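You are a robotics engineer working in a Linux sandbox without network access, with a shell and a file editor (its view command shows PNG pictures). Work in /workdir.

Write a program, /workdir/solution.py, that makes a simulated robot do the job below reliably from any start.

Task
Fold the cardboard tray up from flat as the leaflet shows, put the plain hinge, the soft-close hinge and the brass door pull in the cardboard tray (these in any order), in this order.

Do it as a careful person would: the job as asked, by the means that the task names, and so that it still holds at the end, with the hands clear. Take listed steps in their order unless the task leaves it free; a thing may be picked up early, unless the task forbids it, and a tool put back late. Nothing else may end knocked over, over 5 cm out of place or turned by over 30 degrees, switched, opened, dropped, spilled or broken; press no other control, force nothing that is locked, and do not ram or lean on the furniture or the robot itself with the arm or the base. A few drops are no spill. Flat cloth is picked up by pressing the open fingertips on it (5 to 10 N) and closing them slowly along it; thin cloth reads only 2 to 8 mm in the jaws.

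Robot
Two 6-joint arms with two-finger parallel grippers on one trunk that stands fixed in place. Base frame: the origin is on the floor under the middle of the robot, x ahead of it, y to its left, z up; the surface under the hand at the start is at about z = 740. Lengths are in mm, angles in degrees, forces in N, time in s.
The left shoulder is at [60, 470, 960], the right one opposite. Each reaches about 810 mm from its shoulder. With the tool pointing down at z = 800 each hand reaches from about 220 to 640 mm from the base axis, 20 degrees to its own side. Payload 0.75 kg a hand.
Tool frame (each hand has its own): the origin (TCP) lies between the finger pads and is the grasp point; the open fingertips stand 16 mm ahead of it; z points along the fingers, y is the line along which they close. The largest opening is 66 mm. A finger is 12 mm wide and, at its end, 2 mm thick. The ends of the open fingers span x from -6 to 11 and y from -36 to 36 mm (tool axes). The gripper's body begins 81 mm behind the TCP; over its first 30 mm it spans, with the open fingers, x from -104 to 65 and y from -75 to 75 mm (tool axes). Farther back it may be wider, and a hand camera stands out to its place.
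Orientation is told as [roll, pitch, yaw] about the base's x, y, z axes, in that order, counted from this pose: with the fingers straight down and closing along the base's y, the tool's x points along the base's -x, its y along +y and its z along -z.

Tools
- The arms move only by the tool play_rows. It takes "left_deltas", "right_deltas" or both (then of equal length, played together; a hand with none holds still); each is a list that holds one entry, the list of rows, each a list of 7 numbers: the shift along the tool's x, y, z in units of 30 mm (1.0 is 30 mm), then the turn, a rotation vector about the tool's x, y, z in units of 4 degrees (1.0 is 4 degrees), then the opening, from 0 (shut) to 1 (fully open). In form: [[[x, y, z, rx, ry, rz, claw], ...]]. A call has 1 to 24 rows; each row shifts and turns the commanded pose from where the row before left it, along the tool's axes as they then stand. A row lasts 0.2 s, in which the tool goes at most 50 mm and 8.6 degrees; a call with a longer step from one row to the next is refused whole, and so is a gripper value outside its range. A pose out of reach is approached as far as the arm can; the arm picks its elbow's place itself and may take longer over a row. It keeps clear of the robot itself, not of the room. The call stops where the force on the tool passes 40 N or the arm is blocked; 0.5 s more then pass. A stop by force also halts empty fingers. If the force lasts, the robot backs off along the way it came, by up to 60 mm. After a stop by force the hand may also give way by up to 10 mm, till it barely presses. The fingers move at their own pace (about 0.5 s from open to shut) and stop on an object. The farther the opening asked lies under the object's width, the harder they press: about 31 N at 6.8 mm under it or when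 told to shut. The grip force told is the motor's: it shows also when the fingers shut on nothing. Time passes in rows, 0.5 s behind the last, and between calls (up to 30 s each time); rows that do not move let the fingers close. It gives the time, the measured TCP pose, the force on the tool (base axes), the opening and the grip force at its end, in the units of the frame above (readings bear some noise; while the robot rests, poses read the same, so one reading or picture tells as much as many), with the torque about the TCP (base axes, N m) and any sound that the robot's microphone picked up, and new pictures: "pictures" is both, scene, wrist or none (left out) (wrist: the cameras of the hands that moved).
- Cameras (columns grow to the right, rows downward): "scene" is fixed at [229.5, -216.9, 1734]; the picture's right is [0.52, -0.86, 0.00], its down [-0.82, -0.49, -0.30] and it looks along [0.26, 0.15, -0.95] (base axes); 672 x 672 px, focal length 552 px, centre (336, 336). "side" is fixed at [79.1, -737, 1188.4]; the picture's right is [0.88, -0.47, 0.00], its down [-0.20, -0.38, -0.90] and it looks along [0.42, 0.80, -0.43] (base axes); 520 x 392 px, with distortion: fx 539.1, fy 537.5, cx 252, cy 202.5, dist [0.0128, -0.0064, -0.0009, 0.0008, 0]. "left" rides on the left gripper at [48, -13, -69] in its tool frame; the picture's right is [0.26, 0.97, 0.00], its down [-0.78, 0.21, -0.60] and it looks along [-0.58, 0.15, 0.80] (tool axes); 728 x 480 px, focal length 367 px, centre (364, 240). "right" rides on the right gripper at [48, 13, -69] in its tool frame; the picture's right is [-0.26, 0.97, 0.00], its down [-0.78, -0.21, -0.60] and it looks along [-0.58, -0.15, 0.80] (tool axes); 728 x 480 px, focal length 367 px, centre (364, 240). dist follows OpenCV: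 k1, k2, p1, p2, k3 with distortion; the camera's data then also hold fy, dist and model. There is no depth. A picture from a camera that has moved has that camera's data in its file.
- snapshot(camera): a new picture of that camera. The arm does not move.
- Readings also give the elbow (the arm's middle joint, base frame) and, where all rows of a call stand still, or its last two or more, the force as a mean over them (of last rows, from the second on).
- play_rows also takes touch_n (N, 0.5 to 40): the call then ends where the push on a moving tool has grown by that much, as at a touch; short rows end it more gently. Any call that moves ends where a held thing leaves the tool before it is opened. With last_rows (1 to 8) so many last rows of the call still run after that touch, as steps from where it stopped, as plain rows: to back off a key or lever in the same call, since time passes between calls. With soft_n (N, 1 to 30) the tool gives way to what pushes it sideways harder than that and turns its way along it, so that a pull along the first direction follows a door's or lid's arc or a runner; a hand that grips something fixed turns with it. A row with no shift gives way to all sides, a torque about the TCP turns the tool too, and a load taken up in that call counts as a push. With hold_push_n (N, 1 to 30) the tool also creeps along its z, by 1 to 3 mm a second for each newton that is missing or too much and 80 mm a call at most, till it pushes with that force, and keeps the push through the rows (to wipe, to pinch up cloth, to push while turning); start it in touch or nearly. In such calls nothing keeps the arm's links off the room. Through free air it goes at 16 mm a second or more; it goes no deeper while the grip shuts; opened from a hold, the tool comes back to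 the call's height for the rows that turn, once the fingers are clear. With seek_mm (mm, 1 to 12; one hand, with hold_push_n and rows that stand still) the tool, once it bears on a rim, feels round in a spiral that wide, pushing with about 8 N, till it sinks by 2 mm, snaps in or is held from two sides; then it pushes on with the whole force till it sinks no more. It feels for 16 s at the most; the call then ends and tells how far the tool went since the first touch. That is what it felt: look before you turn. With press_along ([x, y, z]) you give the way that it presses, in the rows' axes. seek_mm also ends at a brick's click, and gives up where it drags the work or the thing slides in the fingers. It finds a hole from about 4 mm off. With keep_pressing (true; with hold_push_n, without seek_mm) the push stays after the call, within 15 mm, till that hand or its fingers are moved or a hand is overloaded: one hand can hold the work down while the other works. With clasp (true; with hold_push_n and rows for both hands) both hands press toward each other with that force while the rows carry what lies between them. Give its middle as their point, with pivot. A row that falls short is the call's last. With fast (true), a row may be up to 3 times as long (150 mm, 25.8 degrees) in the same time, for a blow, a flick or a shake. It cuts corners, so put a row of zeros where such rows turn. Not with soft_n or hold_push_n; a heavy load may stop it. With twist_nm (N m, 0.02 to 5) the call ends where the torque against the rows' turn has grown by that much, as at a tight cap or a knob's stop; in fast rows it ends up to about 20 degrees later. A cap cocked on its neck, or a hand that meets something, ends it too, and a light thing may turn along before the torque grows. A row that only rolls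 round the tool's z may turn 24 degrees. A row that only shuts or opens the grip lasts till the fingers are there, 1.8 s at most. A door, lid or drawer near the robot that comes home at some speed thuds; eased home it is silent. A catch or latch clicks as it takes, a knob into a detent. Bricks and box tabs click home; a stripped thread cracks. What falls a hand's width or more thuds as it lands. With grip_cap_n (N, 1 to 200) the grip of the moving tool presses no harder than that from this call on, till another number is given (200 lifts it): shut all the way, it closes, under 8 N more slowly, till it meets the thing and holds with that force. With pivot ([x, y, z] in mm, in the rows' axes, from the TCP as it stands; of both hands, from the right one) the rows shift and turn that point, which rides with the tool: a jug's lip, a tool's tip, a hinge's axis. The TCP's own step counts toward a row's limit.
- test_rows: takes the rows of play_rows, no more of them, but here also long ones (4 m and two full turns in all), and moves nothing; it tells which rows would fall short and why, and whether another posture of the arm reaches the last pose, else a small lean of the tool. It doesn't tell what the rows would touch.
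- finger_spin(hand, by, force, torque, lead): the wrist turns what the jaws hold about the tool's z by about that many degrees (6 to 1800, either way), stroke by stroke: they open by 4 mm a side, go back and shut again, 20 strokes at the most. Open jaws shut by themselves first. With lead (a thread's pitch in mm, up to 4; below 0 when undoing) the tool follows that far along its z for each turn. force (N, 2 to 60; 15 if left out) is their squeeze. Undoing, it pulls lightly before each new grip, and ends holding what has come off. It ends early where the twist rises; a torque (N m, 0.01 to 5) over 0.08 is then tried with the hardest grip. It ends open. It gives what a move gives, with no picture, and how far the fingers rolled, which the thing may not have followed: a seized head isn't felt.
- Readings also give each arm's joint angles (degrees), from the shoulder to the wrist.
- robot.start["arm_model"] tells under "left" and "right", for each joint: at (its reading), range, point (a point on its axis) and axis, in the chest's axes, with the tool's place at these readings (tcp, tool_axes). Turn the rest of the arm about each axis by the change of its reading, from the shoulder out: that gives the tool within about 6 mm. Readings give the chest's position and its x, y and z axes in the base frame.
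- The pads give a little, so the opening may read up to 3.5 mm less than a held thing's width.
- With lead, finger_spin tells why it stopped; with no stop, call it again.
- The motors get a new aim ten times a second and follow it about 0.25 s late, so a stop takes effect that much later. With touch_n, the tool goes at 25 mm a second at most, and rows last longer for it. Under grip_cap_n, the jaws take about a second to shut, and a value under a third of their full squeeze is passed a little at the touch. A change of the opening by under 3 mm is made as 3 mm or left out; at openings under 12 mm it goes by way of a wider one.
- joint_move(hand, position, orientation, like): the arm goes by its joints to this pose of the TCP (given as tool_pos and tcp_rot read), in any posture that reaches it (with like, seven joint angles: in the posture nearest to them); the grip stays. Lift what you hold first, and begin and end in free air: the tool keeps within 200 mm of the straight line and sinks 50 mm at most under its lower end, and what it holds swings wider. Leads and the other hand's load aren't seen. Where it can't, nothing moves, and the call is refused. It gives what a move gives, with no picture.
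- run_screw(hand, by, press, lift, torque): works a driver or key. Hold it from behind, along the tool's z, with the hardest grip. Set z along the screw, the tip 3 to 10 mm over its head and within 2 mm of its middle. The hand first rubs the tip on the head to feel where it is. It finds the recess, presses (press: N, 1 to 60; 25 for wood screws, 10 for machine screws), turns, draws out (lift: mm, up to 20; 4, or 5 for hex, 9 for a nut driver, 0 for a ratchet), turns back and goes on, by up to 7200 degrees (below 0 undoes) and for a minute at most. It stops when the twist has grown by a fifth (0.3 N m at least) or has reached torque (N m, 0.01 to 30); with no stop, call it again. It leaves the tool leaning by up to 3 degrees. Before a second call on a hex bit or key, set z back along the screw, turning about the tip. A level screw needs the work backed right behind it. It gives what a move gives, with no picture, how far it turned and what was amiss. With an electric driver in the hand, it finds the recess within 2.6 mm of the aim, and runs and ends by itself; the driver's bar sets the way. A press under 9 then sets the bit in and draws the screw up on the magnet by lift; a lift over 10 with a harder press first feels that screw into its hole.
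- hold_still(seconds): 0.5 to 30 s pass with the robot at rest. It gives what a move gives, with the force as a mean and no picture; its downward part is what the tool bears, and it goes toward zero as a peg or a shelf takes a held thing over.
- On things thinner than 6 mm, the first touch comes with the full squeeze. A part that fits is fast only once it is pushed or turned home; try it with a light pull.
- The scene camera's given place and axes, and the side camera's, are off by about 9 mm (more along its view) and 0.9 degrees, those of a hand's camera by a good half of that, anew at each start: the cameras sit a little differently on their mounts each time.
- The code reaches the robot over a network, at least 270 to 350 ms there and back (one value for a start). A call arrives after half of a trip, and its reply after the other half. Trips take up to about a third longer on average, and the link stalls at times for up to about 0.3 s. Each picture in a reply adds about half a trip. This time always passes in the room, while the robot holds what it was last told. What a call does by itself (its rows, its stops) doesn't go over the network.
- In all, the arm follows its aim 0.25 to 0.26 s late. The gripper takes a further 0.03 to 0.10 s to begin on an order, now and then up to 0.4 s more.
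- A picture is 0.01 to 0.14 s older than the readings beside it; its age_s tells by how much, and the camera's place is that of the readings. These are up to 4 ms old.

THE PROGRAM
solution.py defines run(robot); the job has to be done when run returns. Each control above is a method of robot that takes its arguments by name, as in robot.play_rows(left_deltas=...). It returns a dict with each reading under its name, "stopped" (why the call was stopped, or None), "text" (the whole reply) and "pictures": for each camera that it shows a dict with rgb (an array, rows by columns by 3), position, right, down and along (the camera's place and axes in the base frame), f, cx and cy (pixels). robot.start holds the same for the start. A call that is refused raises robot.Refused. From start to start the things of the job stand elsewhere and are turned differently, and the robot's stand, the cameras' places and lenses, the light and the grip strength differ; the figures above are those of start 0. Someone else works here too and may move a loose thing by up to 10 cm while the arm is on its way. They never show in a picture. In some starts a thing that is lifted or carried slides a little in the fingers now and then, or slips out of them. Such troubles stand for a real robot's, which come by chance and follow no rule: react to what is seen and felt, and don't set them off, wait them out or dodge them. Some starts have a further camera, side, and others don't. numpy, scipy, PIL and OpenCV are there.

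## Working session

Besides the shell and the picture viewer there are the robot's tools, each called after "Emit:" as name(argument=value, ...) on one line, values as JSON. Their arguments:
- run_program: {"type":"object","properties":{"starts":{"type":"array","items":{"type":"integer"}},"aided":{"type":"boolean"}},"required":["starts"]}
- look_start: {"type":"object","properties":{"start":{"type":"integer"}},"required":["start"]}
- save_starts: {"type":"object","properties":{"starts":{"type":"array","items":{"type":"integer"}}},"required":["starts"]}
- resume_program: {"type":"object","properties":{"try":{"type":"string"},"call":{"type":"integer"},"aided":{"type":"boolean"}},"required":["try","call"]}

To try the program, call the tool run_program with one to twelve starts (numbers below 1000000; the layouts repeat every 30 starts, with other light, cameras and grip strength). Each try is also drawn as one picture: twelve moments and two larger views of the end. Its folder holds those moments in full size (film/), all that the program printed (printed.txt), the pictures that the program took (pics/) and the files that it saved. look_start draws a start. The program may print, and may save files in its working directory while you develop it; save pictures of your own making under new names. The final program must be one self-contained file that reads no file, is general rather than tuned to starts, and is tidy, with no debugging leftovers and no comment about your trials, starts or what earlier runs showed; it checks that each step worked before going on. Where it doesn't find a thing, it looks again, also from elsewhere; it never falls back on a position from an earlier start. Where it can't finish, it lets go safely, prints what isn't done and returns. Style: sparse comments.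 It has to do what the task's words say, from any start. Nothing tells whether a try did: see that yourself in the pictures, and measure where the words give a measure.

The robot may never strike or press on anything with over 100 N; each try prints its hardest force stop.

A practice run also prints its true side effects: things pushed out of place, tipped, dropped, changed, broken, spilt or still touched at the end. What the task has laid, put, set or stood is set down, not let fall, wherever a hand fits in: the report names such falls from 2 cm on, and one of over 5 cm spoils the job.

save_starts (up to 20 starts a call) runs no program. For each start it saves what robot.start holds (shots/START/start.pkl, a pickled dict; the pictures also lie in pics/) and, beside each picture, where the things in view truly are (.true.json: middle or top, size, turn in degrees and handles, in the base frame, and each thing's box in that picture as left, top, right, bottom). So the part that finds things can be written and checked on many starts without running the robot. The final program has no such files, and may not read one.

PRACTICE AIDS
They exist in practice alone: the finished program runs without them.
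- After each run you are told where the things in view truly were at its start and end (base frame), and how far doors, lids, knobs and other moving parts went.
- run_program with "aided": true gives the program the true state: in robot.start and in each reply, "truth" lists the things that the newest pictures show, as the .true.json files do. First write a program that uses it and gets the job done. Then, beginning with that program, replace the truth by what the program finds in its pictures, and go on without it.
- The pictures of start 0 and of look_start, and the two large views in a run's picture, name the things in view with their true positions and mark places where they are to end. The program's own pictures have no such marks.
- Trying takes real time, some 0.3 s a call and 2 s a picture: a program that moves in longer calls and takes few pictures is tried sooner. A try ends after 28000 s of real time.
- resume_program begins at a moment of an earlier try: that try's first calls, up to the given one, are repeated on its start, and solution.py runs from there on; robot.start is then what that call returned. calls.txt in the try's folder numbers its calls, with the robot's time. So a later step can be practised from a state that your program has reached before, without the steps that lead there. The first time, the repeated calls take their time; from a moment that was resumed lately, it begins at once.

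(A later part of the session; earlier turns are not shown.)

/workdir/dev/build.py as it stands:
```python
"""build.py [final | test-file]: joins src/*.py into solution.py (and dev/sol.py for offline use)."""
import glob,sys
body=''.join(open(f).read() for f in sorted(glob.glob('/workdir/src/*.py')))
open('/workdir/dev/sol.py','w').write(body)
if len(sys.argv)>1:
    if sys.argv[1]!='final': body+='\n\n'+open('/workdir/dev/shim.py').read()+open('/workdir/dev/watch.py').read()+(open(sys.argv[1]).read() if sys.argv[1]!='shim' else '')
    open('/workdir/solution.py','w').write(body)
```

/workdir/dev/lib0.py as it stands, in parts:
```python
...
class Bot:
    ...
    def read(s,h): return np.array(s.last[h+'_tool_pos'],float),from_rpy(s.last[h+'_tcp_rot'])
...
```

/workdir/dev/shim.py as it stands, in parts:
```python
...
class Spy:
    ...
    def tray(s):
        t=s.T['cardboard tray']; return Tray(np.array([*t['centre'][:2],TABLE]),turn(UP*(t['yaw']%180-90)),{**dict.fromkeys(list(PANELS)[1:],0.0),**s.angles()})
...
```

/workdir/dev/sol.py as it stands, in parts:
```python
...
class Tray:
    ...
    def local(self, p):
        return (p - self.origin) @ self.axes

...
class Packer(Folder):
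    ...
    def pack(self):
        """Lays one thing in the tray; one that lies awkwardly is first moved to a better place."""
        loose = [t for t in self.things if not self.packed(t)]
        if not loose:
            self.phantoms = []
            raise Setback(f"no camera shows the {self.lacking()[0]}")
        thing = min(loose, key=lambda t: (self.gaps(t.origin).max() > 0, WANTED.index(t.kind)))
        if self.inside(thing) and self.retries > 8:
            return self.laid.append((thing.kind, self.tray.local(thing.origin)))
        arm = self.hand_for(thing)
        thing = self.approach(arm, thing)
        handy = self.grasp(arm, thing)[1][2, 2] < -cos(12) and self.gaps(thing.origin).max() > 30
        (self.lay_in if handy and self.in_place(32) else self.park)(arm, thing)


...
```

```bash
cd /workdir; cat src/e_fold.py
```

```text
# ---------------------------------------------------------------- folding

HOME, HOME_YAW = np.array([402, 0, TABLE]), -7.5
HOLD = 14


def finger_toward(axes, direction, gap=OPEN):
    return fingertip(np.sign(axes[:, 1] @ direction), gap)


def flap_face(outer, top, inner, distance):
    """In the tray's y and z: a point on the inner wall's outer face, and the normal into that face."""
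    def along(angle):
        return np.array([cos(angle), sin(angle)])

    last = outer + top + inner
    middle = [HALF_Y, CARD / 2] + 52 * along(outer) + 4.8 * along(outer + top) + distance * along(last)
    return middle - CARD / 2 * along(last + 90), along(last + 90)


class Folder(Station):
    """Folds the tray: one hand holds it down while the other works at its own end."""

    retries = 0

    def leaning(self, end, lean):
        return tool_axes(-UP - end * self.tray.y * tan(lean), self.tray.y, -self.tray.x)

    def expect(self, angles):
        self.tray = self.tray.bent(angles)

    def confirm(self, crease, least):
        if self.tray.angles[crease] < least:
            raise Setback(f"the {crease[0]} crease stands at only {self.tray.angles[crease]:.0f} degrees")

    def hold(self, end, spot, lean):
        """Holds the tray down at that spot for work at that end."""
        holder = self.arms[-end]
        self.lift(holder, 100)
        holder.swing(self.tray.at(*spot, 100), self.leaning(-end, lean), gap=0)
        self.inspect(end)
        if not self.in_place(35):
            raise Setback("the tray has left its working place")
        holder.to(self.tray.at(*spot, 12))
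        self.move()
        holder.to(on_table(holder.planned()[0], CARD + 1), force=-UP * HOLD, resting=True)
        self.move()
        self.inspect(end)

    def unpress(self, arm):
        p = arm.point()
        arm.to(p, force=-UP * 8, rows=3, resting=True)
        arm.to(p + UP * 12, rows=4)

    def release(self, end):
        holder = self.arms[-end]
        self.unpress(holder)
        self.lift(holder, 85)
        self.move()
        self.ready(holder)
        self.move()

    def peel(self, end, x, length, radius, top):
        """Presses a fingertip against a flat flap's far edge and carries that edge up."""
        arm, holder, outward = self.arms[end], self.arms[-end], self.tray.y * end
        axes, edge = self.leaning(end, 5), self.tray.at(x, end * length)
        at, push, sink = finger_toward(axes, outward), 4.5, (1, 2.2, 0.2, 3.2)[self.retries % 4]
        arm.swing(edge + outward * 4 + UP * 85, axes, at)
        arm.to(edge + outward * 4 + UP * 7, at=at)
        self.move()
        arm.to(edge + outward * 4 - UP * sink, at=at, step=3)
        self.move(learn=False)
        arm.to(edge - UP * sink, at=at, force=-outward * push, rows=6)
        holder.by(ZERO, force=-UP * HOLD + outward * push * 0.7, rows=6, resting=True)
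        self.move()
        edge, angle = np.r_[arm.point(at)[:2], edge[2]], -np.degrees(sink / radius)
        while angle < top:
            angle += np.degrees(np.interp(angle, [0, 8, 20], [0.5, 0.8, 2]) / radius)
            radial = outward * cos(angle) + UP * sin(angle)
            arm.add(arm.solve(edge + (radial - outward) * radius, axes, at, arm.goal), at=at,
                    force=-radial * push * np.interp(angle, [20, 50], [1, 0.7]))
        self.move()
        holder.by(ZERO, force=-UP * HOLD, resting=True)
        p = arm.point(at)
        arm.to(p + UP * 3, at=at, rows=3)
        arm.to(np.r_[(edge + outward * 15)[:2], p[2] + 8], at=at)
        self.move()

    def pinch(self, arm, p, axes, gaps):
        for gap in (*gaps, 0, 0, 0):
            arm.to(p, axes, gap=gap)
        self.move()
        if not 0.3 < arm.width < 6:
            raise Setback("the fingers missed the card")

    def wall_axes(self, side, angle):
        """The directions up a long wall and into the tray from it."""
        across = self.tray.x * side
        return across * cos(angle) + UP * sin(angle), UP * cos(angle) - across * sin(angle)

    def roll(self, side, end):
        """Takes a raised ear and bends its wall up with it."""
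        arm, outward, root = self.arms[end], self.tray.y * end, self.tray.at(side * HALF_X, end * EAR_ROOT, CARD / 2)

        def pose(angle):
            up, inward = self.wall_axes(side, angle)
            along = outward * cos(42) + inward * sin(42)
            return root + up * 28 + along * 44, tool_axes(-along * cos(25) - up * sin(25),
                                                          inward * cos(42) - outward * sin(42), self.tray.x * side)

        p, axes = pose(0)
        lower = finger_toward(axes, -UP)
        under = np.r_[(p + axes @ (lower - TIP))[:2], root[2] + 5]
        arm.swing(under + outward * 35 + UP * 50, axes, lower)
        arm.to(under + outward * 35, at=lower)
        self.move()
        arm.to(under, at=lower, step=10)
        self.move()
        self.pinch(arm, p, axes, (50, 34, 18))
        for angle in range(5, 61, 5):
            arm.to(*pose(angle), force=self.wall_axes(side, angle)[1] * 1.5)
        self.move()
        for angle in range(55, 29, -5):
            arm.to(*pose(angle))
        arm.by(ZERO, gap=30, rows=3)
        arm.by(-arm.planned()[1][:, 2] * 45)
        self.move()
        self.expect({("wall", side): 28, ("ear", side, end): 20})

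    def flatten(self, side, end):
        """Pushes a bent ear back into line with its wall."""
        arm, outward = self.arms[end], self.tray.y * end
        up, inward = self.wall_axes(side, self.tray.angles["wall", side])
        p = self.tray.at(side * HALF_X, end * (EAR_ROOT + 50), CARD / 2) + up * 22
        arm.swing(p + inward * 50, tool_axes(-UP - outward * tan(15), self.tray.x, outward), gap=0)
        arm.to(p + inward * 20)
        self.move()
        arm.to(p - inward * 1.5, step=5)
        arm.by(ZERO, rows=8)
        self.move(learn=False)
        arm.to(p + inward * 20, step=8)
        self.expect({("ear", side, end): 7})

    def start_wall(self, side, end):
        """Gives a long wall enough of a bend for a finger to get under it."""
        wall, ear = ("wall", side), ("ear", side, end)
        self.hold(end, (side * 55, -end * 20), 30)
        if self.tray.angles[wall] < 15:
            if self.tray.angles[ear] < 9:
                self.peel(end, side * 90, EAR_END, EAR_END - EAR_ROOT, 46)
                self.inspect(end, ear)
                self.confirm(ear, 9)
            self.roll(side, end)
            self.inspect(end, wall, ear)
        if self.tray.angles[ear] > 12:
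            self.flatten(side, end)
            self.inspect(end, wall, ear)
        self.confirm(wall, 15)
        self.release(end)

    def raise_wall(self, side, end):
        """Bends a long wall well past upright, so that it springs back to upright."""
        arm, wall = self.arms[end], ("wall", side)
        self.hold(end, (-side * 15, -end * 68), 25)
        across, outward, lean = self.tray.x * side, self.tray.y * end, 18 if side > 0 else 14
        axes = tool_axes(-UP - across * tan(lean) - outward * tan(22 if side > 0 else 14), across, outward)
        at, root = finger_toward(axes, across), self.tray.at(side * HALF_X, end * 65)

        def contact(angle):
            up, inward = self.wall_axes(side, angle)
            along_finger = self.wall_axes(side, max(angle, 85 - lean))[0]
            return root + up * WALL - along_finger * 12 + (UP - inward) * CARD / 2

        arm.swing(root + across * 60 + UP * 85, axes, at)
        arm.to(root + across * 58 + UP * 12, at=at)
        self.move()
        for angle in np.linspace(26, 148, 21):
            push = self.wall_axes(side, angle)[1] * np.interp(angle, [26, 40], [0, 1.8])
            arm.to(contact(angle), at=at, force=push, step=8)
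        self.move()
        self.wait(8)
        for angle in np.linspace(148, 70, 6):
            arm.to(contact(angle), at=at)
        self.expect({wall: 85})
        self.inspect(end, wall)
        self.confirm(wall, 78)
        self.release(end)

    def fold_ear(self, side, end):
        """Takes an ear from above and bends it well past square."""
        arm, ear, skew = self.arms[end], ("ear", side, end), 9 if side > 0 else 0
        outward, root = self.tray.y * end, self.tray.at(side * HALF_X, end * EAR_ROOT, CARD / 2)

        def pose(angle, wall=88):
            up, inward = self.wall_axes(side, wall)
            along, normal = outward * cos(angle) + inward * sin(angle), inward * cos(angle) - outward * sin(angle)
            return root + up * 32 + along * 48, tool_axes(along * tan(skew) - up, normal, along * side)

        start = self.tray.angles[ear]
        p, axes = pose(start)
        arm.swing(p + UP * 50, axes, gap=40)
        self.move()
        arm.to(p, step=15)
        self.move()
        self.pinch(arm, p, axes, (25, 10))
        for angle in np.linspace(start, 157, 28)[1:]:
            arm.to(*pose(angle), force=unit(pose(angle + 1)[0] - pose(angle)[0]) * 0.4)
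        self.move()
        self.wait(7)
        for angle in np.linspace(157, 92, 12)[1:]:
            arm.to(*pose(angle))
        arm.by(ZERO, gap=24, rows=3)
        self.expect({ear: 93})
        self.inspect(end, ear)
        self.confirm(ear, 70)

    def fold_ears(self, end):
        self.hold(end, (0, -end * (135 if self.tray.angles["outer", -end] < 8 else 42)), 10)
        for side in (-1, 1):
            if self.tray.angles["ear", side, end] < 70:
                self.fold_ear(side, end)
        self.release(end)

    def rear(self, end):
        """Gets under a peeled end flap, stands it up and bends its inner wall over."""
        arm, outward, axes = self.arms[end], self.tray.y * end, self.leaning(end, 28)
        at = finger_toward(axes, outward)

        def reach(y, z, **options):
            arm.to(self.tray.at(0, end * y, z), at=at, **options)

        arm.swing(self.tray.at(0, end * 230, 70), axes, at)
        reach(226, 30)
        reach(224, 5, step=10)
        self.move()
        reach(207, 4, step=6)
        for outer, bend in ((3, 15), (20, 28), (45, 35), (70, 38), (90, 40), (90, 60), (90, 80), (90, 100), (90, 115)):
            p, normal = flap_face(outer, bend / 2, bend / 2, 38)
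            reach(*p, force=(outward * normal[0] + UP * normal[1]) * (0.5 if bend < 50 else 1.1), step=8)
        self.move()
        self.wait(4)
        for outer, bend in ((90, 90), (88, 62), (70, 58), (45, 55), (30, 50)):
            reach(*flap_face(outer, bend / 2, bend / 2, 38)[0], step=15)
        arm.by(outward * 15 + UP * 75)
        self.move()
        self.expect(flap_angles(end, 50, 64))

    def bend(self, end):
        return self.tray.angles["top", end] + self.tray.angles["inner", end]

    def tuck(self, end):
        """Rolls the inner wall over the ears and down, with the other finger behind the outer wall.

        A flap that has sprung back from an earlier tuck is first stood up by that other finger.
        """
        arm, outward, outer = self.arms[end], self.tray.y * end, self.tray.angles["outer", end]

        def reach(y, z, lean, gap, finger=-1, **options):
            axes = self.leaning(end, lean)
            arm.to(self.tray.at(45, end * y, z), axes, finger_toward(axes, outward * finger, gap), gap, **options)

        axes = self.leaning(end, 25)
        arm.swing(self.tray.at(45, end * 175, 125), axes, finger_toward(axes, -outward))
        stages = [(90, bend) for bend in (110, 120, 130, 140, 150, 160, 172)]
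        if self.bend(end) < 85:
            reach(165, 75, 25, OPEN, step=20)
            stages = [(50, 55), (70, 55), (90, 58), (90, 75), (90, 90), (90, 100)] + stages
        else:
            behind = HALF_Y + 52 * cos(outer) + 8
            reach(behind, 90, 20, OPEN, finger=1)
            reach(behind, 52 * sin(outer) - 10, 20, OPEN, finger=1, step=10)
            reach(HALF_Y + 12, 41, 20, OPEN, finger=1, step=6)
            for gap in (OPEN, 58, 50, 42, 36):
                reach(HALF_Y + 1, 41, 25, gap, finger=1, force=-outward * 1.5, step=4, rows=2)
        self.move()
        for outer, bend in stages:
            top, lean = np.clip(bend - 128, 8, 54), np.clip(170 - bend, 0, 25)
            p, normal = flap_face(outer, top, bend - top, 30)
            gap = (HALF_Y + CARD / 2 - p[0]) / cos(lean) + np.interp(bend, [60, 100], [16, 0])
            reach(*p, lean, min(gap, OPEN) if outer == 90 else OPEN, step=8,
                  force=(outward * normal[0] * (bend < 90) + UP * normal[1]) * 1.1)
        self.move()
        self.expect({("outer", end): 90, ("top", end): 40, ("inner", end): 131})
        if arm.point()[2] > TABLE + 38:
            raise Setback("the inner wall did not go down")

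    def latch(self, end):
        """The holder moves to the end's ridge and presses the tabs home while the other hand pinches the wall."""
        arm, holder, outward = self.arms[end], self.arms[-end], self.tray.y * end
        pointing = -UP + (self.tray.x * sin(58) + outward * cos(58)) * tan(35)
        ridge, loose, clicks = self.tray.at(-53, end * 103, 56), arm.gap, self.clicks
        self.unpress(holder)
        self.lift(holder, 76)
        holder.to(ridge - outward * 90 + UP * 14, tool_axes(pointing, np.cross(pointing, outward), -outward))
        self.move()
        for offset, force in ((1.5, 18), (4, 21), (-1, 21)):
            arm.by(ZERO, gap=loose)
            holder.to(ridge + UP * 13)
            self.move()
            seen, share, _ = fit_tray(self.hand_view(holder), self.tray, ridge, SPREAD, [("wall", -1)])
            found = seen.at(*self.tray.local(ridge)) - ridge if share > 0.5 else ZERO
            spot = ridge + outward * (found @ outward + offset)
            holder.to(spot + UP * 7)
            holder.to(spot, step=3)
            self.move(learn=False)
            holder.to(spot, force=-UP * 11, rows=4, resting=True)
            self.move()
            arm.by(ZERO, gap=0, rows=6)
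            self.move(grip_cap_n=6)
            holder.to(spot, force=-UP * force, rows=4, resting=True)
            self.move()
            self.unpress(holder)
            self.move()
            if self.clicks > clicks:
                break
        holder.by(UP * 10 - outward * 90)
        self.move()
        arm.by(ZERO, gap=OPEN, rows=4)
        self.lift(arm, 100)
        self.move(grip_cap_n=200)
        self.ready(holder)
        self.expect(flap_angles(end, 90, 180) if self.clicks > clicks else flap_angles(end, 52, 105))

    def close_end(self, end):
        outer, *_ = flap = ("outer", end), ("top", end), ("inner", end)
        self.hold(end, (-25, -end * 42), 15)
        if self.tray.angles[outer] < 35 and self.bend(end) < 85:
            if self.bend(end) < 12:
                self.peel(end, 0, FLAP_END, FLAP_END - TOP_ROOT - 2.4, 55)
                self.inspect(end, *flap)
                if self.bend(end) < 12:
                    raise Setback("the end flap still lies flat")
            self.rear(end)
            self.inspect(end, *flap)
            self.confirm(outer, 35)
        self.tuck(end)
        self.latch(end)
        self.inspect(end, *flap)
        self.confirm(outer, 82)

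    def open_ends(self):
        return [end for end in self.arms if self.tray.angles["outer", end] < 82]

    def next_fold(self):
        """The leaflet's first step that is still to do, with its arguments."""
        angles = self.tray.angles
        if all(angle < 45 for crease, angle in angles.items() if crease[0] == "ear"):
            for side in (-1, 1):
                if angles["wall", side] < 15 or angles["wall", side] < 60 and angles["ear", side, -side] > 15:
                    return self.start_wall, side, -side
            for side in (-1, 1):
                if angles["wall", side] < 78:
                    return self.raise_wall, side, -side
        for end in self.open_ends():
            if min(angles["ear", side, end] for side in (-1, 1)) < 70:
                return self.fold_ears, end
        return self.close_end, self.open_ends()[0]

    def review(self):
        """Looks at every crease afresh."""
        for end in self.arms:
            self.inspect(end, *[c for c in self.tray.angles if c[0] == "wall" or c[-1] == end])

    def way_home(self):
        return np.r_[(HOME - self.tray.origin)[:2], 0, 0, 0, HOME_YAW - self.tray.yaw]

    def in_place(self, leeway):
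        motion = self.way_home()
        return norm(motion[:2]) < leeway and abs(motion[5]) < leeway / 3

    def drag_path(self, end, y, motion):
        """Poses of a fingertip that takes the tray through this motion, or None if they are out of reach."""
        tray, arm = self.tray, self.arms[end]
        stages = [tray.moved(motion * k, tray.origin)
                  for k in np.linspace(0, 1, int((norm(motion[:3]) + 2.5 * abs(motion[5])) / 7) + 2)]
        stances = [(0, 15, 0), (-25, 15, 0), (-25, 15, 40)]
        if max(tray.angles.values()) < 35:
            stances += [(-45, 25, 0), (-45, 25, 40), (-45, 35, 40)]
        for x, lean, spin in stances:
            axes = tray.axes.T @ turn(UP * spin * end) @ self.leaning(end, lean)
            path = [(stage.at(x, end * y, CARD + 1), stage.axes @ axes) for stage in stages]
            if all(arm.reaches(p + UP * height, a) for p, a in (path[0], path[-1]) for height in (0, 90)):
                return path
        return None

    def drag(self):
        """Slides the tray toward its working place under pressing fingertips; it takes two to turn it."""
        motion = self.way_home()
        spots = {end: 135 if self.tray.angles["outer", end] < 8 else 42 for end in self.arms}
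        paths = {self.arms[end]: self.drag_path(end, y, motion) for end, y in spots.items()}
        if not all(paths.values()) or sum(spots.values()) < 150:
            end, motion[5] = (1 if self.tray.origin[1] > 0 else -1), 0
            paths = {self.arms[end]: self.drag_path(end, 42, motion) or self.drag_path(end, spots[end], motion)}
        if not all(paths.values()):
            raise GiveUp("the tray is out of reach")
        for arm, ((p, axes), *_) in paths.items():
            arm.swing(p + UP * 90, axes, gap=0)
            arm.to(p + UP * 10)
        self.move()
        for arm, path in paths.items():
            arm.to(path[0][0], force=-UP * 8, resting=True)
        self.move()
        for arm, path in paths.items():
            for (before, _), (p, axes) in zip(path, path[1:]):
                arm.add(arm.solve(p, axes, TIP, arm.goal), force=-UP * 8 + unit(p - before) * 3.2)
        self.move()
        for arm in paths:
            self.unpress(arm)
        self.move()

    def tug(self, end, motion):
        """Slides the finished tray through a motion by an end wall."""
        arm, tray = self.arms[end], self.tray
        axes = tray.axes.T @ self.leaning(end, 0)
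        stages = [tray.moved(motion * k, tray.origin) for k in np.linspace(0, 1, 5)]
        path = [(stage.at(0, end * 103, 36), stage.axes @ axes) for stage in stages]
        arm.swing(path[0][0] + UP * 90, path[0][1], gap=36)
        arm.to(path[0][0] + UP * 35)
        self.arrive(arm)
        arm.to(path[0][0], step=12)
        arm.by(ZERO, gap=0, rows=6)
        for pose in path[1:]:
            arm.to(*pose, step=8)
        self.move(learn=False, grip_cap_n=12)
        arm.by(ZERO, gap=30, rows=4)
        self.lift(arm, 130)
        self.move(grip_cap_n=200)
```

```bash
cd /workdir; cat src/b_vision.py src/bb_things.py src/c_calib.py
```

```text
# ---------------------------------------------------------------- the tray's shape

CARD = 1.7
HALF_X, HALF_Y, WALL = 70.9, 105.8, 52.6
EAR_ROOT, EAR_END = 103.4, 170.3
TOP_ROOT, INNER_ROOT, FLAP_END = 157.8, 162.6, 213.6


def blank_panels():
    """Each panel by name: its parent, its crease (outward direction and distance) and its outline."""
    def mirrored(*half):
        return np.array([*half, *[(-x, y) for x, y in half[::-1]]])

    panels = {"floor": (None, None, None, mirrored((HALF_X, -HALF_Y), (HALF_X, HALF_Y)))}
    for side in (-1, 1):
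        wall = np.array([(HALF_X, -EAR_ROOT), (123.5, -EAR_ROOT), (123.5, EAR_ROOT), (HALF_X, EAR_ROOT)])
        panels["wall", side] = "floor", side * AHEAD, HALF_X, wall * [side, 1]
    for end in (-1, 1):
        ear = np.array([(73, EAR_ROOT), (121.5, EAR_ROOT), (119, 147.5), (106, EAR_END), (77.5, EAR_END), (73, 166.5)])
        for side in (-1, 1):
            panels["ear", side, end] = ("wall", side), end * LEFT, EAR_ROOT, ear * [side, end]
        inner = mirrored((69.5, INNER_ROOT), (66.5, FLAP_END), (53, FLAP_END), (51, 215.3), (24, 215.3), (22, FLAP_END))
        panels["outer", end] = "floor", end * LEFT, HALF_Y, mirrored((72, HALF_Y), (72, TOP_ROOT)) * [1, end]
        panels["top", end] = ("outer", end), end * LEFT, TOP_ROOT, mirrored((70, TOP_ROOT), (70, INNER_ROOT)) * [1, end]
        panels["inner", end] = ("top", end), end * LEFT, INNER_ROOT, inner * [1, end]
    return panels


def rim_samples(outline):
    """Points along an outline, each followed by a point ahead of it and one outside of it."""
    inside_left = np.sign(cv2.contourArea(outline.astype("f4"), oriented=True))
    samples = []
    for a, b in zip(outline, np.roll(outline, -1, 0)):
        length, d = norm(b - a), unit(b - a)
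        if length > 9:
            for t in np.linspace(2, length - 2, int(length / 4)):
                samples += [a + d * t, a + d * (t + 0.5), a + d * t + 0.5 * inside_left * d[::-1] * [1, -1]]
    return np.array(samples)


PANELS = blank_panels()
OUTLINES = {name: panel[3] for name, panel in PANELS.items()}
RIMS = {name: rim_samples(outline) for name, outline in OUTLINES.items()}


class Tray:
    """The tray's pose and the angles of its creases."""

    def __init__(self, origin, axes, angles=None):
        self.origin, self.axes = origin, axes
        self.x, self.y = axes[:, 0], axes[:, 1]
        self.yaw = heading(self.x)
        self.angles = dict(angles or dict.fromkeys(list(PANELS)[1:], 0.0))

    def at(self, x, y, z=0.0):
        return self.origin + self.axes @ [x, y, z]

    def local(self, p):
        return (p - self.origin) @ self.axes

    def moved(self, motion, pivot):
        r = turn(motion[3:6])
        return Tray(pivot + r @ (self.origin - pivot) + motion[:3], r @ self.axes, self.angles)

    def bent(self, angles):
        return Tray(self.origin, self.axes, {**self.angles, **angles})

    def place(self, shapes, eye):
        """Puts points given on the flat blank on the faces that are turned to the eye."""
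        frames, placed = {"floor": (self.at(0, 0, CARD / 2), self.axes)}, []
        for name, (parent, outward, distance, _) in PANELS.items():
            if parent:
                origin, axes = frames[parent]
                bent = axes @ turn(np.cross(outward, UP) * self.angles[name])
                frames[name] = origin + (axes - bent) @ outward * distance, bent
            origin, axes = frames[name]
            face = axes[:, 2] * np.sign((eye - origin) @ axes[:, 2]) * CARD / 2
            placed.append(origin + face + shapes[name] @ axes[:, :2].T)
        return placed


# ---------------------------------------------------------------- pictures

def hand_camera(arm, mount):
    """The hand camera's place and axes in the tool frame."""
    axes = np.array([[0.2559 * arm.end, 0.9667, 0], [-0.7756, 0.2053 * arm.end, -0.5968],
                     [-0.577, 0.1527 * arm.end, 0.8023]]).T
    return np.array([47.8, -12.7 * arm.end, -69.8]) + mount[:3], turn(mount[3:]) @ axes


def ramp(image, low, high):
    return np.clip((image - low) / (high - low), 0, 1).astype("f4")


def sample(image, points, outside=0):
    points = points.astype("f4")
    return cv2.remap(image, points[..., 0], points[..., 1], cv2.INTER_LINEAR, borderValue=outside)


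def neutral_warmth(picture):
    """The log of red over blue on the grey table."""
    rgb = cv2.GaussianBlur(picture["rgb"].astype("f4"), (0, 0), 1.2)
    warmth, light = np.log((rgb[..., 0] + 12) / (rgb[..., 2] + 12)), rgb.mean(2)
    counts, bins = np.histogram(warmth[(light > 50) & (light < 150)], 30, (-0.3, 0.2))
    return bins[np.convolve(counts, [1, 2, 3, 2, 1], "same").argmax()] + 0.01


class View:
    """A picture with the camera's pose, and how much each pixel looks like card."""

    def __init__(self, picture, neutral, eye=ZERO, axes=np.eye(3)):
        self.eye, self.axes, self.neutral = eye, axes, neutral
        self.focal = np.array([picture["f"], picture.get("fy", picture["f"])])
        self.centre = np.array([picture["cx"], picture["cy"]])
        self.rgb = cv2.GaussianBlur(picture["rgb"].astype("f4"), (0, 0), 0.7)
        red, blue = self.rgb[..., 0] + 12, (self.rgb[..., 2] + 12) * np.exp(neutral)
        self.tint = (red - blue).astype("f4")
        glare = ramp(red / np.percentile(red, 99.9), 0.85, 0.95)
        warmth = (np.log(red / blue) + glare * min(neutral, 0)) * (1 + 0.65 * glare)
        self.card = cv2.GaussianBlur(ramp(warmth, 0.14, 0.26) * ramp(self.tint, 10, 20), (0, 0), 0.6)
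        self.hidden = np.zeros_like(self.tint)

    def pixels(self, camera_points):
        return self.centre + self.focal * camera_points[..., :2] / np.maximum(camera_points[..., 2:], 1)

    def project(self, points):
        return self.pixels((points - self.eye) @ self.axes)

    def ground(self, pixels, height=0.0):
        rays = np.concatenate([(pixels - self.centre) / self.focal, np.ones_like(pixels[..., :1])], -1) @ self.axes.T
        return self.eye + rays * (TABLE + height - self.eye[2]) / np.minimum(rays[..., 2:], -1e-3)

    def draw(self, polygons):
        mask = np.zeros(self.card.shape, "u1")
        for polygon in polygons:
            points, kept = (polygon - self.eye) @ self.axes, []
            for a, b in zip(points, np.roll(points, -1, 0)):
                if a[2] > 20:
                    kept.append(a)
                if (a[2] > 20) != (b[2] > 20):
                    kept.append(a + (b - a) * (20 - a[2]) / (b[2] - a[2]))
            if kept:
                cv2.fillPoly(mask, [np.round(self.pixels(np.array(kept)) * 8).astype("i4")], 1, shift=3)
        return mask.astype("f4")

    def silhouette(self, tray):
        return self.draw(tray.place(OUTLINES, self.eye))

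    def hide(self, corners):
        ahead = corners[(corners - self.eye) @ self.axes[:, 2] > 20]
        if len(ahead) > 2:
            cv2.fillConvexPoly(self.hidden, cv2.convexHull(self.project(ahead).astype("i4")), 1)

    def hide_hand(self, p, axes, gap=OPEN, slack=0.0):
        """Masks a hand's fingers and, given some slack, the rest of it."""
        def taper(*sections):
            return np.array([(x, y, z) for z, xs, ys in sections
                             for x in np.add(xs, [-slack, slack]) for y in np.add(ys, [-slack, slack])])

        inner = gap / 2 - 1.5
        finger = taper((18 + slack, (-3, 11), (inner, inner + 5.5)), (-30, (-22, 22), (inner, inner + 28.5)))
        parts = [finger, finger * [1, -1, 1]]
        if slack:
            parts += [taper((-30, (-22, 22), (-inner - 28, inner + 28)), (-81, (-104, 68), (-75, 75))),
                      taper((-81, (-104, 68), (-75, 75)), (-230, (-60, 60), (-60, 60)))]
        for part in parts:
            self.hide(p + part @ axes.T)

    def find_edges(self, points, normals, reach):
        """How far along each normal the card ends, and whether it does so clearly."""
        steps = np.arange(-reach - 3, reach + 3.01, 0.5)
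        line = points[:, None] + normals[:, None] * steps[:, None]
        tint, card, hidden = sample(self.tint, line), sample(self.card, line), sample(self.hidden, line, 1)
        drop = (tint[:, 4:-8] - tint[:, 8:-4]) / (np.abs(tint[:, :-12]) + 15)
        score = drop * card[:, :-12] * (1 - card[:, 12:]) * (hidden[:, :-12] + hidden[:, 12:] == 0)
        best = np.clip(score.argmax(1), 1, score.shape[1] - 2)
        before, peak, after = (score[np.arange(len(best)), best + k] for k in (-1, 0, 1))
        fraction = np.clip(0.5 * (before - after) / np.minimum(before - 2 * peak + after, -1e-6), -1, 1)
        return steps[best + 6] + 0.5 * fraction, (peak > 0.12) & (peak >= np.maximum(before, after))


def rim_normals(pixels):
    points, ahead, outside = pixels[0::3], pixels[1::3], pixels[2::3]
    normals = unit(ahead - points)[:, ::-1] * [1, -1]
    return points, normals * np.sign(((outside - points) * normals).sum(1))[:, None]


def fit_tray(view, tray, pivot, spread, creases=(), reaches=(20, 12, 8, 5, 3, 3)):
    """Fits the tray's outline to the card's edges, by a motion about the pivot and some creases.

    Returns the tray, the share of its visible outline that was found, and the motion's covariance.
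    """
    def varied(x):
        return tray.moved(x, pivot).bent({c: tray.angles[c] + d for c, d in zip(creases, x[6:])})

    def rim(x):
        return np.vstack(varied(x).place(RIMS, view.eye))

    prior = np.diag(np.r_[spread, [6.0] * len(creases)] ** -2.0)
    x, information, share = np.zeros(len(prior)), prior, 0.0
    for reach in reaches:
        placed = rim(x)
        points, normals = rim_normals(view.project(placed))
        covered = np.maximum(view.silhouette(varied(x)), view.hidden)
        probes = points[:, None] + normals[:, None] * np.array([2.0, 5.0])[:, None]
        visible = (sample(covered, probes, 1).max(1) < 0.3) & ((placed[::3] - view.eye) @ view.axes[:, 2] > 30)
        shifts, clear = view.find_edges(points, normals, reach)
        used = visible & clear
        if used.sum() < 25:
            return tray, 0.0, np.linalg.inv(prior)[:6, :6]
        targets = (points + normals * shifts[:, None])[used]

        def misses(x):
            return ((view.project(rim(x)[::3][used]) - targets) * normals[used]).sum(1)

        miss = misses(x)
        slope = np.column_stack([(misses(x + d) - miss) / 0.01 for d in 0.01 * np.eye(len(x))])
        for _ in range(4):
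            weights = 1 / (1 + (miss / (reach / 4)) ** 2) / max(reach / 3, 1.5) ** 2
            information = slope.T @ (slope * weights[:, None]) + prior
            change = -np.linalg.solve(information, slope.T @ (weights * miss) + prior @ x)
            x, miss = x + change, miss + slope @ change
        share = (np.abs(miss) < 1.5).sum() / visible.sum()
    return varied(x), share, np.linalg.inv(information)[:6, :6]


def flap_angles(end, outer, bend):
    top = np.clip(0.73 * (bend - 60), 0, 90)
    return {("outer", end): outer, ("top", end): top, ("inner", end): bend - top}


def scan_crease(view, tray, crease):
    """Tries a crease, or a whole end flap, at all angles; keeps it as it is unless another suits clearly better."""
    def score(tray):
        return float((votes * view.silhouette(tray)).sum())

    votes = (2 * view.card - 1) * (1 - view.hidden)
    if crease[0] == "outer":
        options = [flap_angles(crease[1], outer, bend) for outer in range(0, 91, 6)
                   for bend in range(0, 181, 10) if bend > 0.8 * outer - 10]
    else:
        options = [{crease: angle} for angle in range(0, 100, 4)]
    best = max(map(tray.bent, options), key=score)
    return best if score(best) > score(tray) + 150 else tray


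def search_tray(view, tray, yaws, reach):
    """Slides the tray's silhouette over a plan of the table; returns the best place and its score."""
    def plan(image, half, outside):
        xs = np.arange(-half, half + 1, 3.0)
        grid = on_table(tray.origin) + xs[:, None, None] * AHEAD + xs[None, :, None] * LEFT
        seen = (grid - view.eye) @ view.axes[:, 2] > 30
        return np.where(seen, sample(image, view.project(grid), outside), outside).astype("f4")

    votes, found = plan((2 * view.card - 1) * (1 - view.hidden), 252 + reach // 3 * 3, 0), []
    for yaw in yaws:
        turned = tray.moved(np.array([0, 0, 0, 0, 0, yaw]), tray.origin)
        shape = np.zeros((169, 169), "u1")
        for polygon in turned.place(OUTLINES, view.eye):
            shadow = view.eye + (polygon - view.eye) * (TABLE - view.eye[2]) / (polygon[:, 2:] - view.eye[2])
            cv2.fillPoly(shape, [np.round(((shadow - tray.origin)[:, 1::-1] / 3 + 84) * 8).astype("i4")], 1, shift=3)
        template = 2.0 * shape - cv2.dilate(shape, np.ones((9, 9), "u1"))
        scores = cv2.matchTemplate(votes, template.astype("f4"), cv2.TM_CCORR) / np.abs(template).sum()
        cell = np.array(np.unravel_index(scores.argmax(), scores.shape)) - reach // 3
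        found.append((scores.max(), turned.moved(np.r_[3.0 * cell, 0, 0, 0, 0], ZERO)))
    return max(found, key=lambda f: f[0])[::-1]


# ---------------------------------------------------------------- the hinges and the pull

def block(x0, x1, half_width, z0, z1):
    return np.array(list(itertools.product((x0, x1), (-half_width, half_width), (z0, z1))), float)


CUP = np.array([(-33 + 17.5 * cos(a), 17.5 * sin(a), z) for a in range(0, 360, 30) for z in (0, 11.5)])
SHAPES = {"hinge": [CUP, block(-46, -27, 28, 10, 11.5), block(-33, -11, 6, 6, 17), block(-11, 50, 8, 4, 19),
                    block(8, 28, 22, 0, 4)],
          "pull": [block(-60, 60, 11, 0, 2.5), block(-55, 55, 5.5, 19, 28)],
          "tipped pull": [block(-60, 60, 2.5, 0, 22) - 11 * LEFT, block(-55, 55, 5.5, 0, 11) + 10 * LEFT]}
CELL, PLAN_HEIGHT, MARGIN = 2, 11, 42


class Thing:
    """A hinge or the pull, lying level."""

    def __init__(self, shape, origin, yaw):
        self.shape, self.kind, self.origin, self.yaw = shape, shape.split()[-1], origin, yaw
        self.axis = turn(UP * yaw)[:, 0]
        self.half_width = np.vstack(SHAPES[shape])[:, 1].max()
        self.parts = [origin + part @ turn(UP * yaw).T for part in SHAPES[shape]]
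        self.corners = np.vstack(self.parts)

    def distance(self, other):
        def spine(thing):
            return thing.origin[:2] + np.outer(np.linspace(-50, 50, 11), thing.axis[:2])

        return norm(spine(self)[:, None] - spine(other)).min()


def thing_plans(view, kind, centre, reach):
    """Plans of the table round the centre: what looks like that kind of thing, and what is neither table nor card."""
    xs, ys = (CELL * np.arange(-(r // CELL) - MARGIN, r // CELL + MARGIN + 1) for r in reach)
    grid = centre + UP * PLAN_HEIGHT + xs[:, None, None] * AHEAD + ys[None, :, None] * LEFT
    pixels = view.project(grid)
    seen = ((grid - view.eye) @ view.axes[:, 2] > 30) & (sample(view.hidden, pixels, 1) == 0)
    red, green, blue = np.log(view.rgb + 12).transpose(2, 0, 1)
    warmth, yellow, light = (red - blue - view.neutral).astype("f4"), 2 * green - red - blue, view.rgb.mean(2)
    grey = np.abs(warmth) < 0.07
    level, yellow = np.median(light[grey]), sample(yellow - np.median(yellow[grey]), pixels)
    warmth, light = sample(warmth, pixels), sample(light, pixels)
    ground = cv2.medianBlur(np.where(seen, np.where(warmth > 0.25, level * 0.6, light), level).astype("u1"), 55)
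    cool = ramp(warmth, 0.3, 0.2)
    metal = np.maximum(ramp((light + 5) / (ground + 5.0), 1.15, 1.55) * cool, ramp(warmth, -0.2, -0.4))
    brass = ramp(yellow, 0.14, 0.26) * ramp(warmth, 0.1, 0.25)
    if kind == "pull":
        return [np.maximum(brass, 0.65 * metal) * seen] * 2
    paper = ramp(light, 165, 195) * ramp(light / level, 1.7, 2.2) * cool
    return metal * seen, np.maximum(metal, paper) * seen


def match_thing(view, guess, reach, turns, count=1):
    """Slides a thing's silhouette over the plans; returns the best places as (score, thing), scores up to 1."""
    plans, scores = thing_plans(view, guess.kind, guess.origin, reach), []
    for yaw in guess.yaw + np.array(turns):
        shape = np.zeros((2 * MARGIN + 1,) * 2, "u1")
        for part in Thing(guess.shape, guess.origin, yaw).parts:
            depth = guess.origin[2] + PLAN_HEIGHT - view.eye[2]
            shadow = view.eye + (part - view.eye) * depth / (part[:, 2:] - view.eye[2])
            cells = np.round(((shadow - guess.origin)[:, 1::-1] / CELL + MARGIN) * 8).astype("i4")
            cv2.fillConvexPoly(shape, cv2.convexHull(cells), 1, shift=3)
        masks = shape + cv2.erode(shape, None), cv2.dilate(shape, None, iterations=5) - shape
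        inside, around = (cv2.matchTemplate(plan, (mask / mask.sum()).astype("f4"), cv2.TM_CCORR)
                          for plan, mask in zip(plans, masks))
        scores.append(inside - 2 * around)
    best, found = np.max(scores, 0), []
    for _ in range(count):
        i, j = np.unravel_index(best.argmax(), best.shape)
        shift = CELL * np.array([i - best.shape[0] // 2, j - best.shape[1] // 2, 0])
        yaw = guess.yaw + turns[np.argmax([s[i, j] for s in scores])]
        found.append((best[i, j], Thing(guess.shape, guess.origin + shift, wrap(yaw))))
        cv2.circle(best, (int(j), int(i)), 20, -9, -1)
    return found


def refind(view, thing, reach=16):
    turns = [flip + d for flip in (0, 180) for d in range(-12, 13, 2)]
    guesses = [Thing(shape, thing.origin, thing.yaw) for shape in SHAPES if shape.endswith(thing.kind)]
    return max((match_thing(view, guess, (reach, reach), turns)[0] for guess in guesses), key=lambda f: f[0])


def find_things(view, kind, centre, reach, count):
    """The likeliest things of that kind within reach of the centre, as (score, thing), the best first."""
    rough = match_thing(view, Thing(kind, centre, 0), reach, range(0, 360, 8), count)
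    found = []
    for score, thing in sorted((refind(view, thing) for _, thing in rough), key=lambda f: -f[0]):
        if all(thing.distance(other) > 20 for _, other in found):
            found.append((score, thing))
    return found


# ---------------------------------------------------------------- calibration

def hand_view(arm, picture, q, gap=OPEN):
    p, axes = arm.fk(q + arm.offsets)
    eye, camera = hand_camera(arm, arm.mount)
    view = View(picture, arm.neutral, p + axes @ eye, axes @ camera)
    view.hide_hand(p, axes, gap)
    view.pivot = p + axes @ TIP
    return view


def finger_rim():
    """Like rim_samples, for the open fingers' ends in the tool frame; the third point lies inside."""
    samples = []
    for finger in (-1, 1):
        edges = [((8.77, 34.95, 16.36), (0.2, 0.42, -1), range(2, 32, 2), (-1, -1, 0)),
                 ((8.77, 33, 16.36), (-1, 0, 0), range(2, 9), (0, 0, -1)),
                 ((-1.17, 33, 16.36), (-0.35, 0.09, -1), range(2, 32, 2), (1, 0, 0))]
        for start, along, steps, inward in edges:
            for k in steps:
                p = np.array(start) + k * np.array(along)
                samples += [v * [1, finger, 1] for v in (p, p + 0.1 * np.array(along), p + 0.3 * np.array(inward))]
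    return np.array(samples)


FINGER_RIM = finger_rim()


def finger_pixels(view, arm, mount):
    eye, axes = hand_camera(arm, mount)
    return view.pixels((FINGER_RIM - eye) @ axes)


def find_fingers(arm, pictures):
    """Finds the fingers' ends against the card; returns the misses of a camera mount, in pixels."""
    views = [View(picture, arm.neutral) for picture in pictures]
    view = views[0]
    view.tint = np.max([v.tint for v in views], 0)
    view.card = ramp(view.tint, 20, 40)
    points, normals = rim_normals(finger_pixels(view, arm, np.zeros(6)))
    eye, axes = hand_camera(arm, np.zeros(6))
    shifts = np.array(list(itertools.product(np.arange(-18, 18.1, 1.25), repeat=3)))
    pixels = view.pixels((FINGER_RIM[::3] - eye - shifts[:, None]) @ axes)
    contrast = sum(sample(view.card, pixels - k * normals) - sample(view.card, pixels + k * normals) for k in (3, 7))
    arm.mount = np.r_[shifts[contrast.sum(1).argmax()], ZERO]
    points, normals = rim_normals(finger_pixels(view, arm, arm.mount))
    offsets, clear = view.find_edges(points, normals, 6)
    if clear.mean() < 0.5:
        raise Setback(f"the {arm.name} fingers do not show against the card")
    targets = points + normals * offsets[:, None]
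    return lambda mount: ((finger_pixels(view, arm, mount)[::3] - targets) * normals).sum(1)[clear]


class Calibration:
    """Solves for the joints' offsets, the cameras' mounts and the blank's pose from pictures of the blank."""

    def __init__(self, arms, tray):
        self.arms, self.guess, self.tray = list(arms), tray, tray
        self.x = np.zeros(27)
        self.fingers, self.sightings = {}, []

    def unpack(self, x):
        tray = self.guess.moved(np.array([x[24], x[25], 0, 0, 0, x[26]]), self.guess.origin)
        return tray, {arm: x[12 * i:12 * i + 12].reshape(2, 6) for i, arm in enumerate(self.arms)}

    def misses(self, x):
        tray, hands = self.unpack(x)
        misses = [x / (2 * ([1.2, 0.6, 0.6, 2.5, 2, 2] + [5] * 3 + [0.6] * 3) + [25, 25, 2])]
        misses += [fingers(hands[arm][1]) for arm, fingers in self.fingers.items()]
        for arm, q, view, seen, whiten in self.sightings:
            p, axes = arm.fk(q + hands[arm][0])
            eye, camera = hand_camera(arm, hands[arm][1])
            to_view = view.axes @ (axes @ camera).T
            expected = Tray(view.eye + to_view @ (tray.origin - p - axes @ eye), to_view @ tray.axes, tray.angles)
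            shift = seen.at(*expected.local(view.pivot)) - view.pivot
            misses.append(whiten @ np.r_[shift, turn_of(seen.axes @ expected.axes.T)])
        return np.concatenate(misses)

    def add_hand(self, arm, shots):
        """Takes in one hand's (picture, joint readings); returns how many of them showed the blank."""
        arm.neutral = np.median([neutral_warmth(picture) for picture, _ in shots])
        self.fingers[arm] = find_fingers(arm, [picture for picture, _ in shots])
        first = 12 * self.arms.index(arm)
        self.x[first + 6:first + 12] = arm.mount
        count = 0
        for picture, q in shots:
            view, start = hand_view(arm, picture, q), self.tray
            if count < 2:
                start = search_tray(view, start, range(-12, 13, 2), 120)[0]
            seen, share, covariance = fit_tray(view, start, view.pivot, [15, 15, 15, 3, 3, 3],
                                               reaches=(30, 20, 12, 8, 5, 3, 3))
            if share > 0.55:
                covariance += np.diag([0.7] * 3 + [0.2] * 3) ** 2
                self.sightings.append((arm, q, view, seen, np.linalg.inv(np.linalg.cholesky(covariance))))
                self.x = least_squares(self.misses, self.x, loss="soft_l1", f_scale=2, max_nfev=8).x
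                self.tray, hands = self.unpack(self.x)
                for hand, (offsets, mount) in hands.items():
                    hand.offsets, hand.mount = offsets, mount
                count += 1
        return count
```

```bash
cd /workdir; cat dev/shim.py dev/watch.py; ls runs | tail -20
```

```text
# ======== development shim
import pickle,glob,traceback,sys
np.set_printoptions(precision=1,suppress=True,linewidth=220)
class Spy:
    def __init__(s,robot):
        s.robot=robot; s.start=robot.start; s.n=0; s.T={}; s.log=[]; s.job=None; s.Refused=robot.Refused; s.see(robot.start); s.tag=''
    def see(s,r): s.T.update({t['name']:t for t in r.get('truth',[])})
    def __getattr__(s,name):
        def call(**k):
            r=getattr(s.robot,name)(**k); s.n+=1; s.see(r)
            for l in r['text'].split('\n'):
                if any(w in l for w in ('reach','heard','short','clear')): print('  >',l[:160])
            if r['stopped']: print('  STOP',s.n,r['stopped'][:100])
            if name=='snapshot' and s.job:
                import cv2
                p=dict(r['pictures'][k['camera']]); p['png']=cv2.imencode('.png',p.pop('rgb'))[1]
                j=s.job
                s.log.append(dict(n=s.n,cam=k['camera'],tag=s.tag,pic=p,rep={a:b for a,b in r.items() if a not in('pictures','text')},T=dict(s.T),
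                    cal={e:(a.offsets,a.mount,a.neutral) for e,a in j.arms.items()},q={e:a.q for e,a in j.arms.items()},w={e:a.width for e,a in j.arms.items()},fix=j.scene_fix,tray=(j.tray.origin,j.tray.axes,j.tray.angles)))
            return r
        return call
    def angles(s):
        out={}
        for n,t in s.T.items():
            w=n.split()[2:]
            if 'now' in t and n.startswith('cardboard'):
                g={'front':-1,'back':1,'left':1,'right':-1}
                k=('wall',g[w[0]]) if len(w)==2 else ('ear',g[w[1]],g[w[0]]) if w[2]=='ear' else ({'outer':'outer','wall':'top','inner':'inner'}[w[1]],g[w[0]])
                out[k]=t['now']
        return out
    def tray(s):
        t=s.T['cardboard tray']; return Tray(np.array([*t['centre'][:2],TABLE]),turn(UP*(t['yaw']%180-90)),{**dict.fromkeys(list(PANELS)[1:],0.0),**s.angles()})
    def save(s): pickle.dump(s.log,open('log.pkl','wb'))
    def mark(s,name,what=''):
        j=s.job; d={k:v for k,v in j.__dict__.items() if k not in('robot',) and not callable(v)}
        pickle.dump((pack(d),s.n),open(name+'.pkl','wb')); print(f'== {name} {what}')
    def resume(s,run,name):
        d,s.n=pickle.load(open(glob.glob(f'/workdir/runs/{run}*')[0]+f'/{name}.pkl','rb')); s.job.__dict__.update(unpack(d))
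def pack(v):
    if type(v).__name__ in ('Arm','Tray','Thing'): return ('@',type(v).__name__,pack(v.__dict__))
    if type(v).__name__=='Counter': return v
    if isinstance(v,tuple) and v and type(v[0]).__name__=='Arm': return None
    if isinstance(v,dict): return {k:pack(x) for k,x in v.items()}
    if isinstance(v,list): return [pack(x) for x in v]
    return v
def unpack(v):
    if isinstance(v,tuple) and len(v)==3 and isinstance(v[0],str) and v[0]=='@':
        o=object.__new__(globals()[v[1]]); o.__dict__.update(unpack(v[2])); return o
    if type(v).__name__=='Counter': return v
    if isinstance(v,dict): return {k:unpack(x) for k,x in v.items()}
    if isinstance(v,list): return [unpack(x) for x in v]
    return v
def short(k): return k[0][0]+''.join('-+'[v>0] for v in k[1:])
import builtins
LOG=[]
def print(*a,**k): LOG.append(' '.join(map(str,a)))
def run(robot):
    spy=Spy(robot)
    try: test(spy)
    except Exception: LOG.append(traceback.format_exc()[-900:])
    spy.save(); open('log.txt','w').write('\n'.join(LOG)+'\n')
    keep=[l for l in LOG if not l.startswith(('look','locate','  ','=='))or('STOP' in l and 'left the tool' not in l)]
    keep=[l for i,l in enumerate(keep) if l not in keep[max(0,i-2):i]]
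    builtins.print('\n'.join(l[:900 if '\n' in l else 110] for l in keep)[-1200:])
_fit=fit_tray; LAST={}
def fit_tray(*a,**k):
    r=_fit(*a,**k); LAST['share']=r[1]; return r
_refind=refind
def refind(*a,**k):
    r=_refind(*a,**k); LAST[id(r[1])]=r[0]; return r
NAMES={'plain hinge':'hinge','soft-close hinge':'hinge','brass door pull':'pull'}
def versus(spy,t):
    c=[(norm(t.origin[:2]-spy.T[n]['centre'][:2]),n) for n,k in NAMES.items() if k==t.kind and n in spy.T]
    s=f'{t.shape[0]}({t.origin[0]:.0f},{t.origin[1]:.0f},{t.yaw:.0f})'+(f'H{t.origin[2]-740:.0f}' if t.origin[2]>741 else '')
    if not c: return s
    T=spy.T[min(c)[1]]; e=t.origin[:2]-T['centre'][:2]
    return s+f"e({e[0]:.0f},{e[1]:.0f},{wrap(t.yaw-T['yaw'],180):.0f})z{T['centre'][2]-740:.0f}"+(f"t{T['tilt']}" if T['tilt']>3 else '')
def watch(spy,j):
    ins=j.inspect
    def inspect(end,*u):
        spy.tag=(end,u)
        try: ins(end,*u)
        finally:
            spy.tag=''; cr=[k for k in j.tray.angles if k[0]=='wall' or k[-1]==end]
            if 'cardboard tray' in spy.T:
                t=spy.tray(); e=j.tray.local(t.at(0,end*150))-[0,end*150,0]
                print(f'look{end:+d} {spy.n} s{LAST["share"]:.2f}',e,f'{j.tray.yaw-t.yaw:.1f}',' '.join(f'{short(k)}{j.tray.angles[k]:.0f}/{t.angles[k]:.0f}' for k in cr if max(abs(t.angles[k]),abs(j.tray.angles[k]))>2))
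            else: print(f'look{end:+d} {spy.n} s{LAST["share"]:.2f}',j.tray.origin,f'{j.tray.yaw:.1f}',' '.join(f'{short(k)}{j.tray.angles[k]:.0f}' for k in cr if abs(j.tray.angles[k])>2))
    j.inspect=inspect
    lc=j.locate
    def locate(v):
        try: lc(v)
        finally:
            s=f'locate {spy.n} s{LAST["share"]:.2f} {j.tray.origin[:2]} {j.tray.yaw:.1f}'
            if 'cardboard tray' in spy.T: t=spy.tray(); s+=f' e{(j.tray.origin-t.origin)[:2]}'
            print(s)
    j.locate=locate
    ts=j.take_stock
    def take_stock():
        spy.tag='stock'; ts(); spy.tag=''; print('  stock',spy.n,*[versus(spy,t) for t in j.things])
    j.take_stock=take_stock
    ap=j.approach
    def approach(arm,thing):
        spy.tag=('thing',thing.kind,thing.origin,thing.yaw); t=ap(arm,thing); spy.tag=''; print('  seen',spy.n,f'{LAST[id(t)]:.2f}',versus(spy,t)); return t
    j.approach=approach
    tk=j.take
    def take(arm,thing):
        try: return tk(arm,thing)
        finally: print('  take',spy.n,arm.point()-thing.origin,'w',arm.width,arm.grip,f'lean {np.degrees(np.arccos(min(1,-arm.planned()[1][2,2]))):.0f}')
    j.take=take
    sd=j.set_down
    def set_down(arm,p,axes):
        k=min(j.things,key=lambda t:norm(t.origin-j.taken[1])) if j.taken else None
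        c=[(norm(arm.point()-np.array(spy.T[n]['centre'])),n) for n in NAMES if n in spy.T]
        T=spy.T[min(c)[1]]
        if min(c)[0]<60: print('  held',spy.n,min(c)[1][:5],(np.array(T['centre'])-arm.point())@arm.planned()[1],'tilt',T['tilt'],'w',arm.width)
        return sd(arm,p,axes)
    j.set_down=set_down
    at=j.attempt
    def attempt(step,*a,**k):
        r=at(step,*a,**k)
        if step.__name__ not in ('take_stock','let_go') and not (step.__name__=='make_room' and not j.open_ends()): spy.mark(f'm{spy.n}',f'{step.__name__}{a} {r}')
        return r
    j.attempt=attempt
def trace(spy,j,end,cams=None):
    mv=j.move
    def move(**k):
        mv(**k)
        for c in cams or (j.arms[end].name,): j.picture(c)
        A=spy.angles(); a,o=j.arms[end],j.arms[-end]; L=lambda p:j.tray.local(p)*[1,end,1]
        f=finger_toward(a.planned()[1],-j.tray.y*end,a.width); t=spy.tray()
        print('   ',spy.n,[round(A[c,end]) for c in('outer','top','inner')],'in',L(a.point(f)),'out',L(a.point(f*[1,-1,1])),'w',a.width,a.grip,'hold',L(o.point()),'tray',L(t.at(0,end*105)))
    j.move=move
def test(spy):
    j=spy.job=Job(spy); watch(spy,j)
    try: j.work(); print('DONE',spy.n)
    except GiveUp as e: print('GIVEUP',e); j.let_go()
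055_start18
056_start12
056_start24
057_start13
057_start15
057_start21
057_start24
058_start21
059_start11
059_start17
059_start20
059_start5
060_start20
061_start20
062_start20
063_start20
064_start20
065_start20
066_start20
067_start20
```

```bash
cd /workdir; python3 - <<'E'
p='src/f_pack.py'; s=open(p).read()
s=s.replace("""            return self.laid.append((thing.kind, self.tray.local(thing.origin)))
""","""            self.laid.append((thing.kind, self.tray.local(thing.origin)))
            return
""")
open(p,'w').write(s)
p='src/bb_things.py'; s=open(p).read()
s=s.replace('"""A hinge or the pull, lying level."""','"""A hinge or the pull; the origin lies under its middle."""')
open(p,'w').write(s)
E
cd dev; python3 build.py shim; awk 'length>120{print FILENAME": "FNR}' sol.py; python3 -m pyflakes sol.py 2>&1 | head
```

```text
python3.13: No module named pyflakes
```

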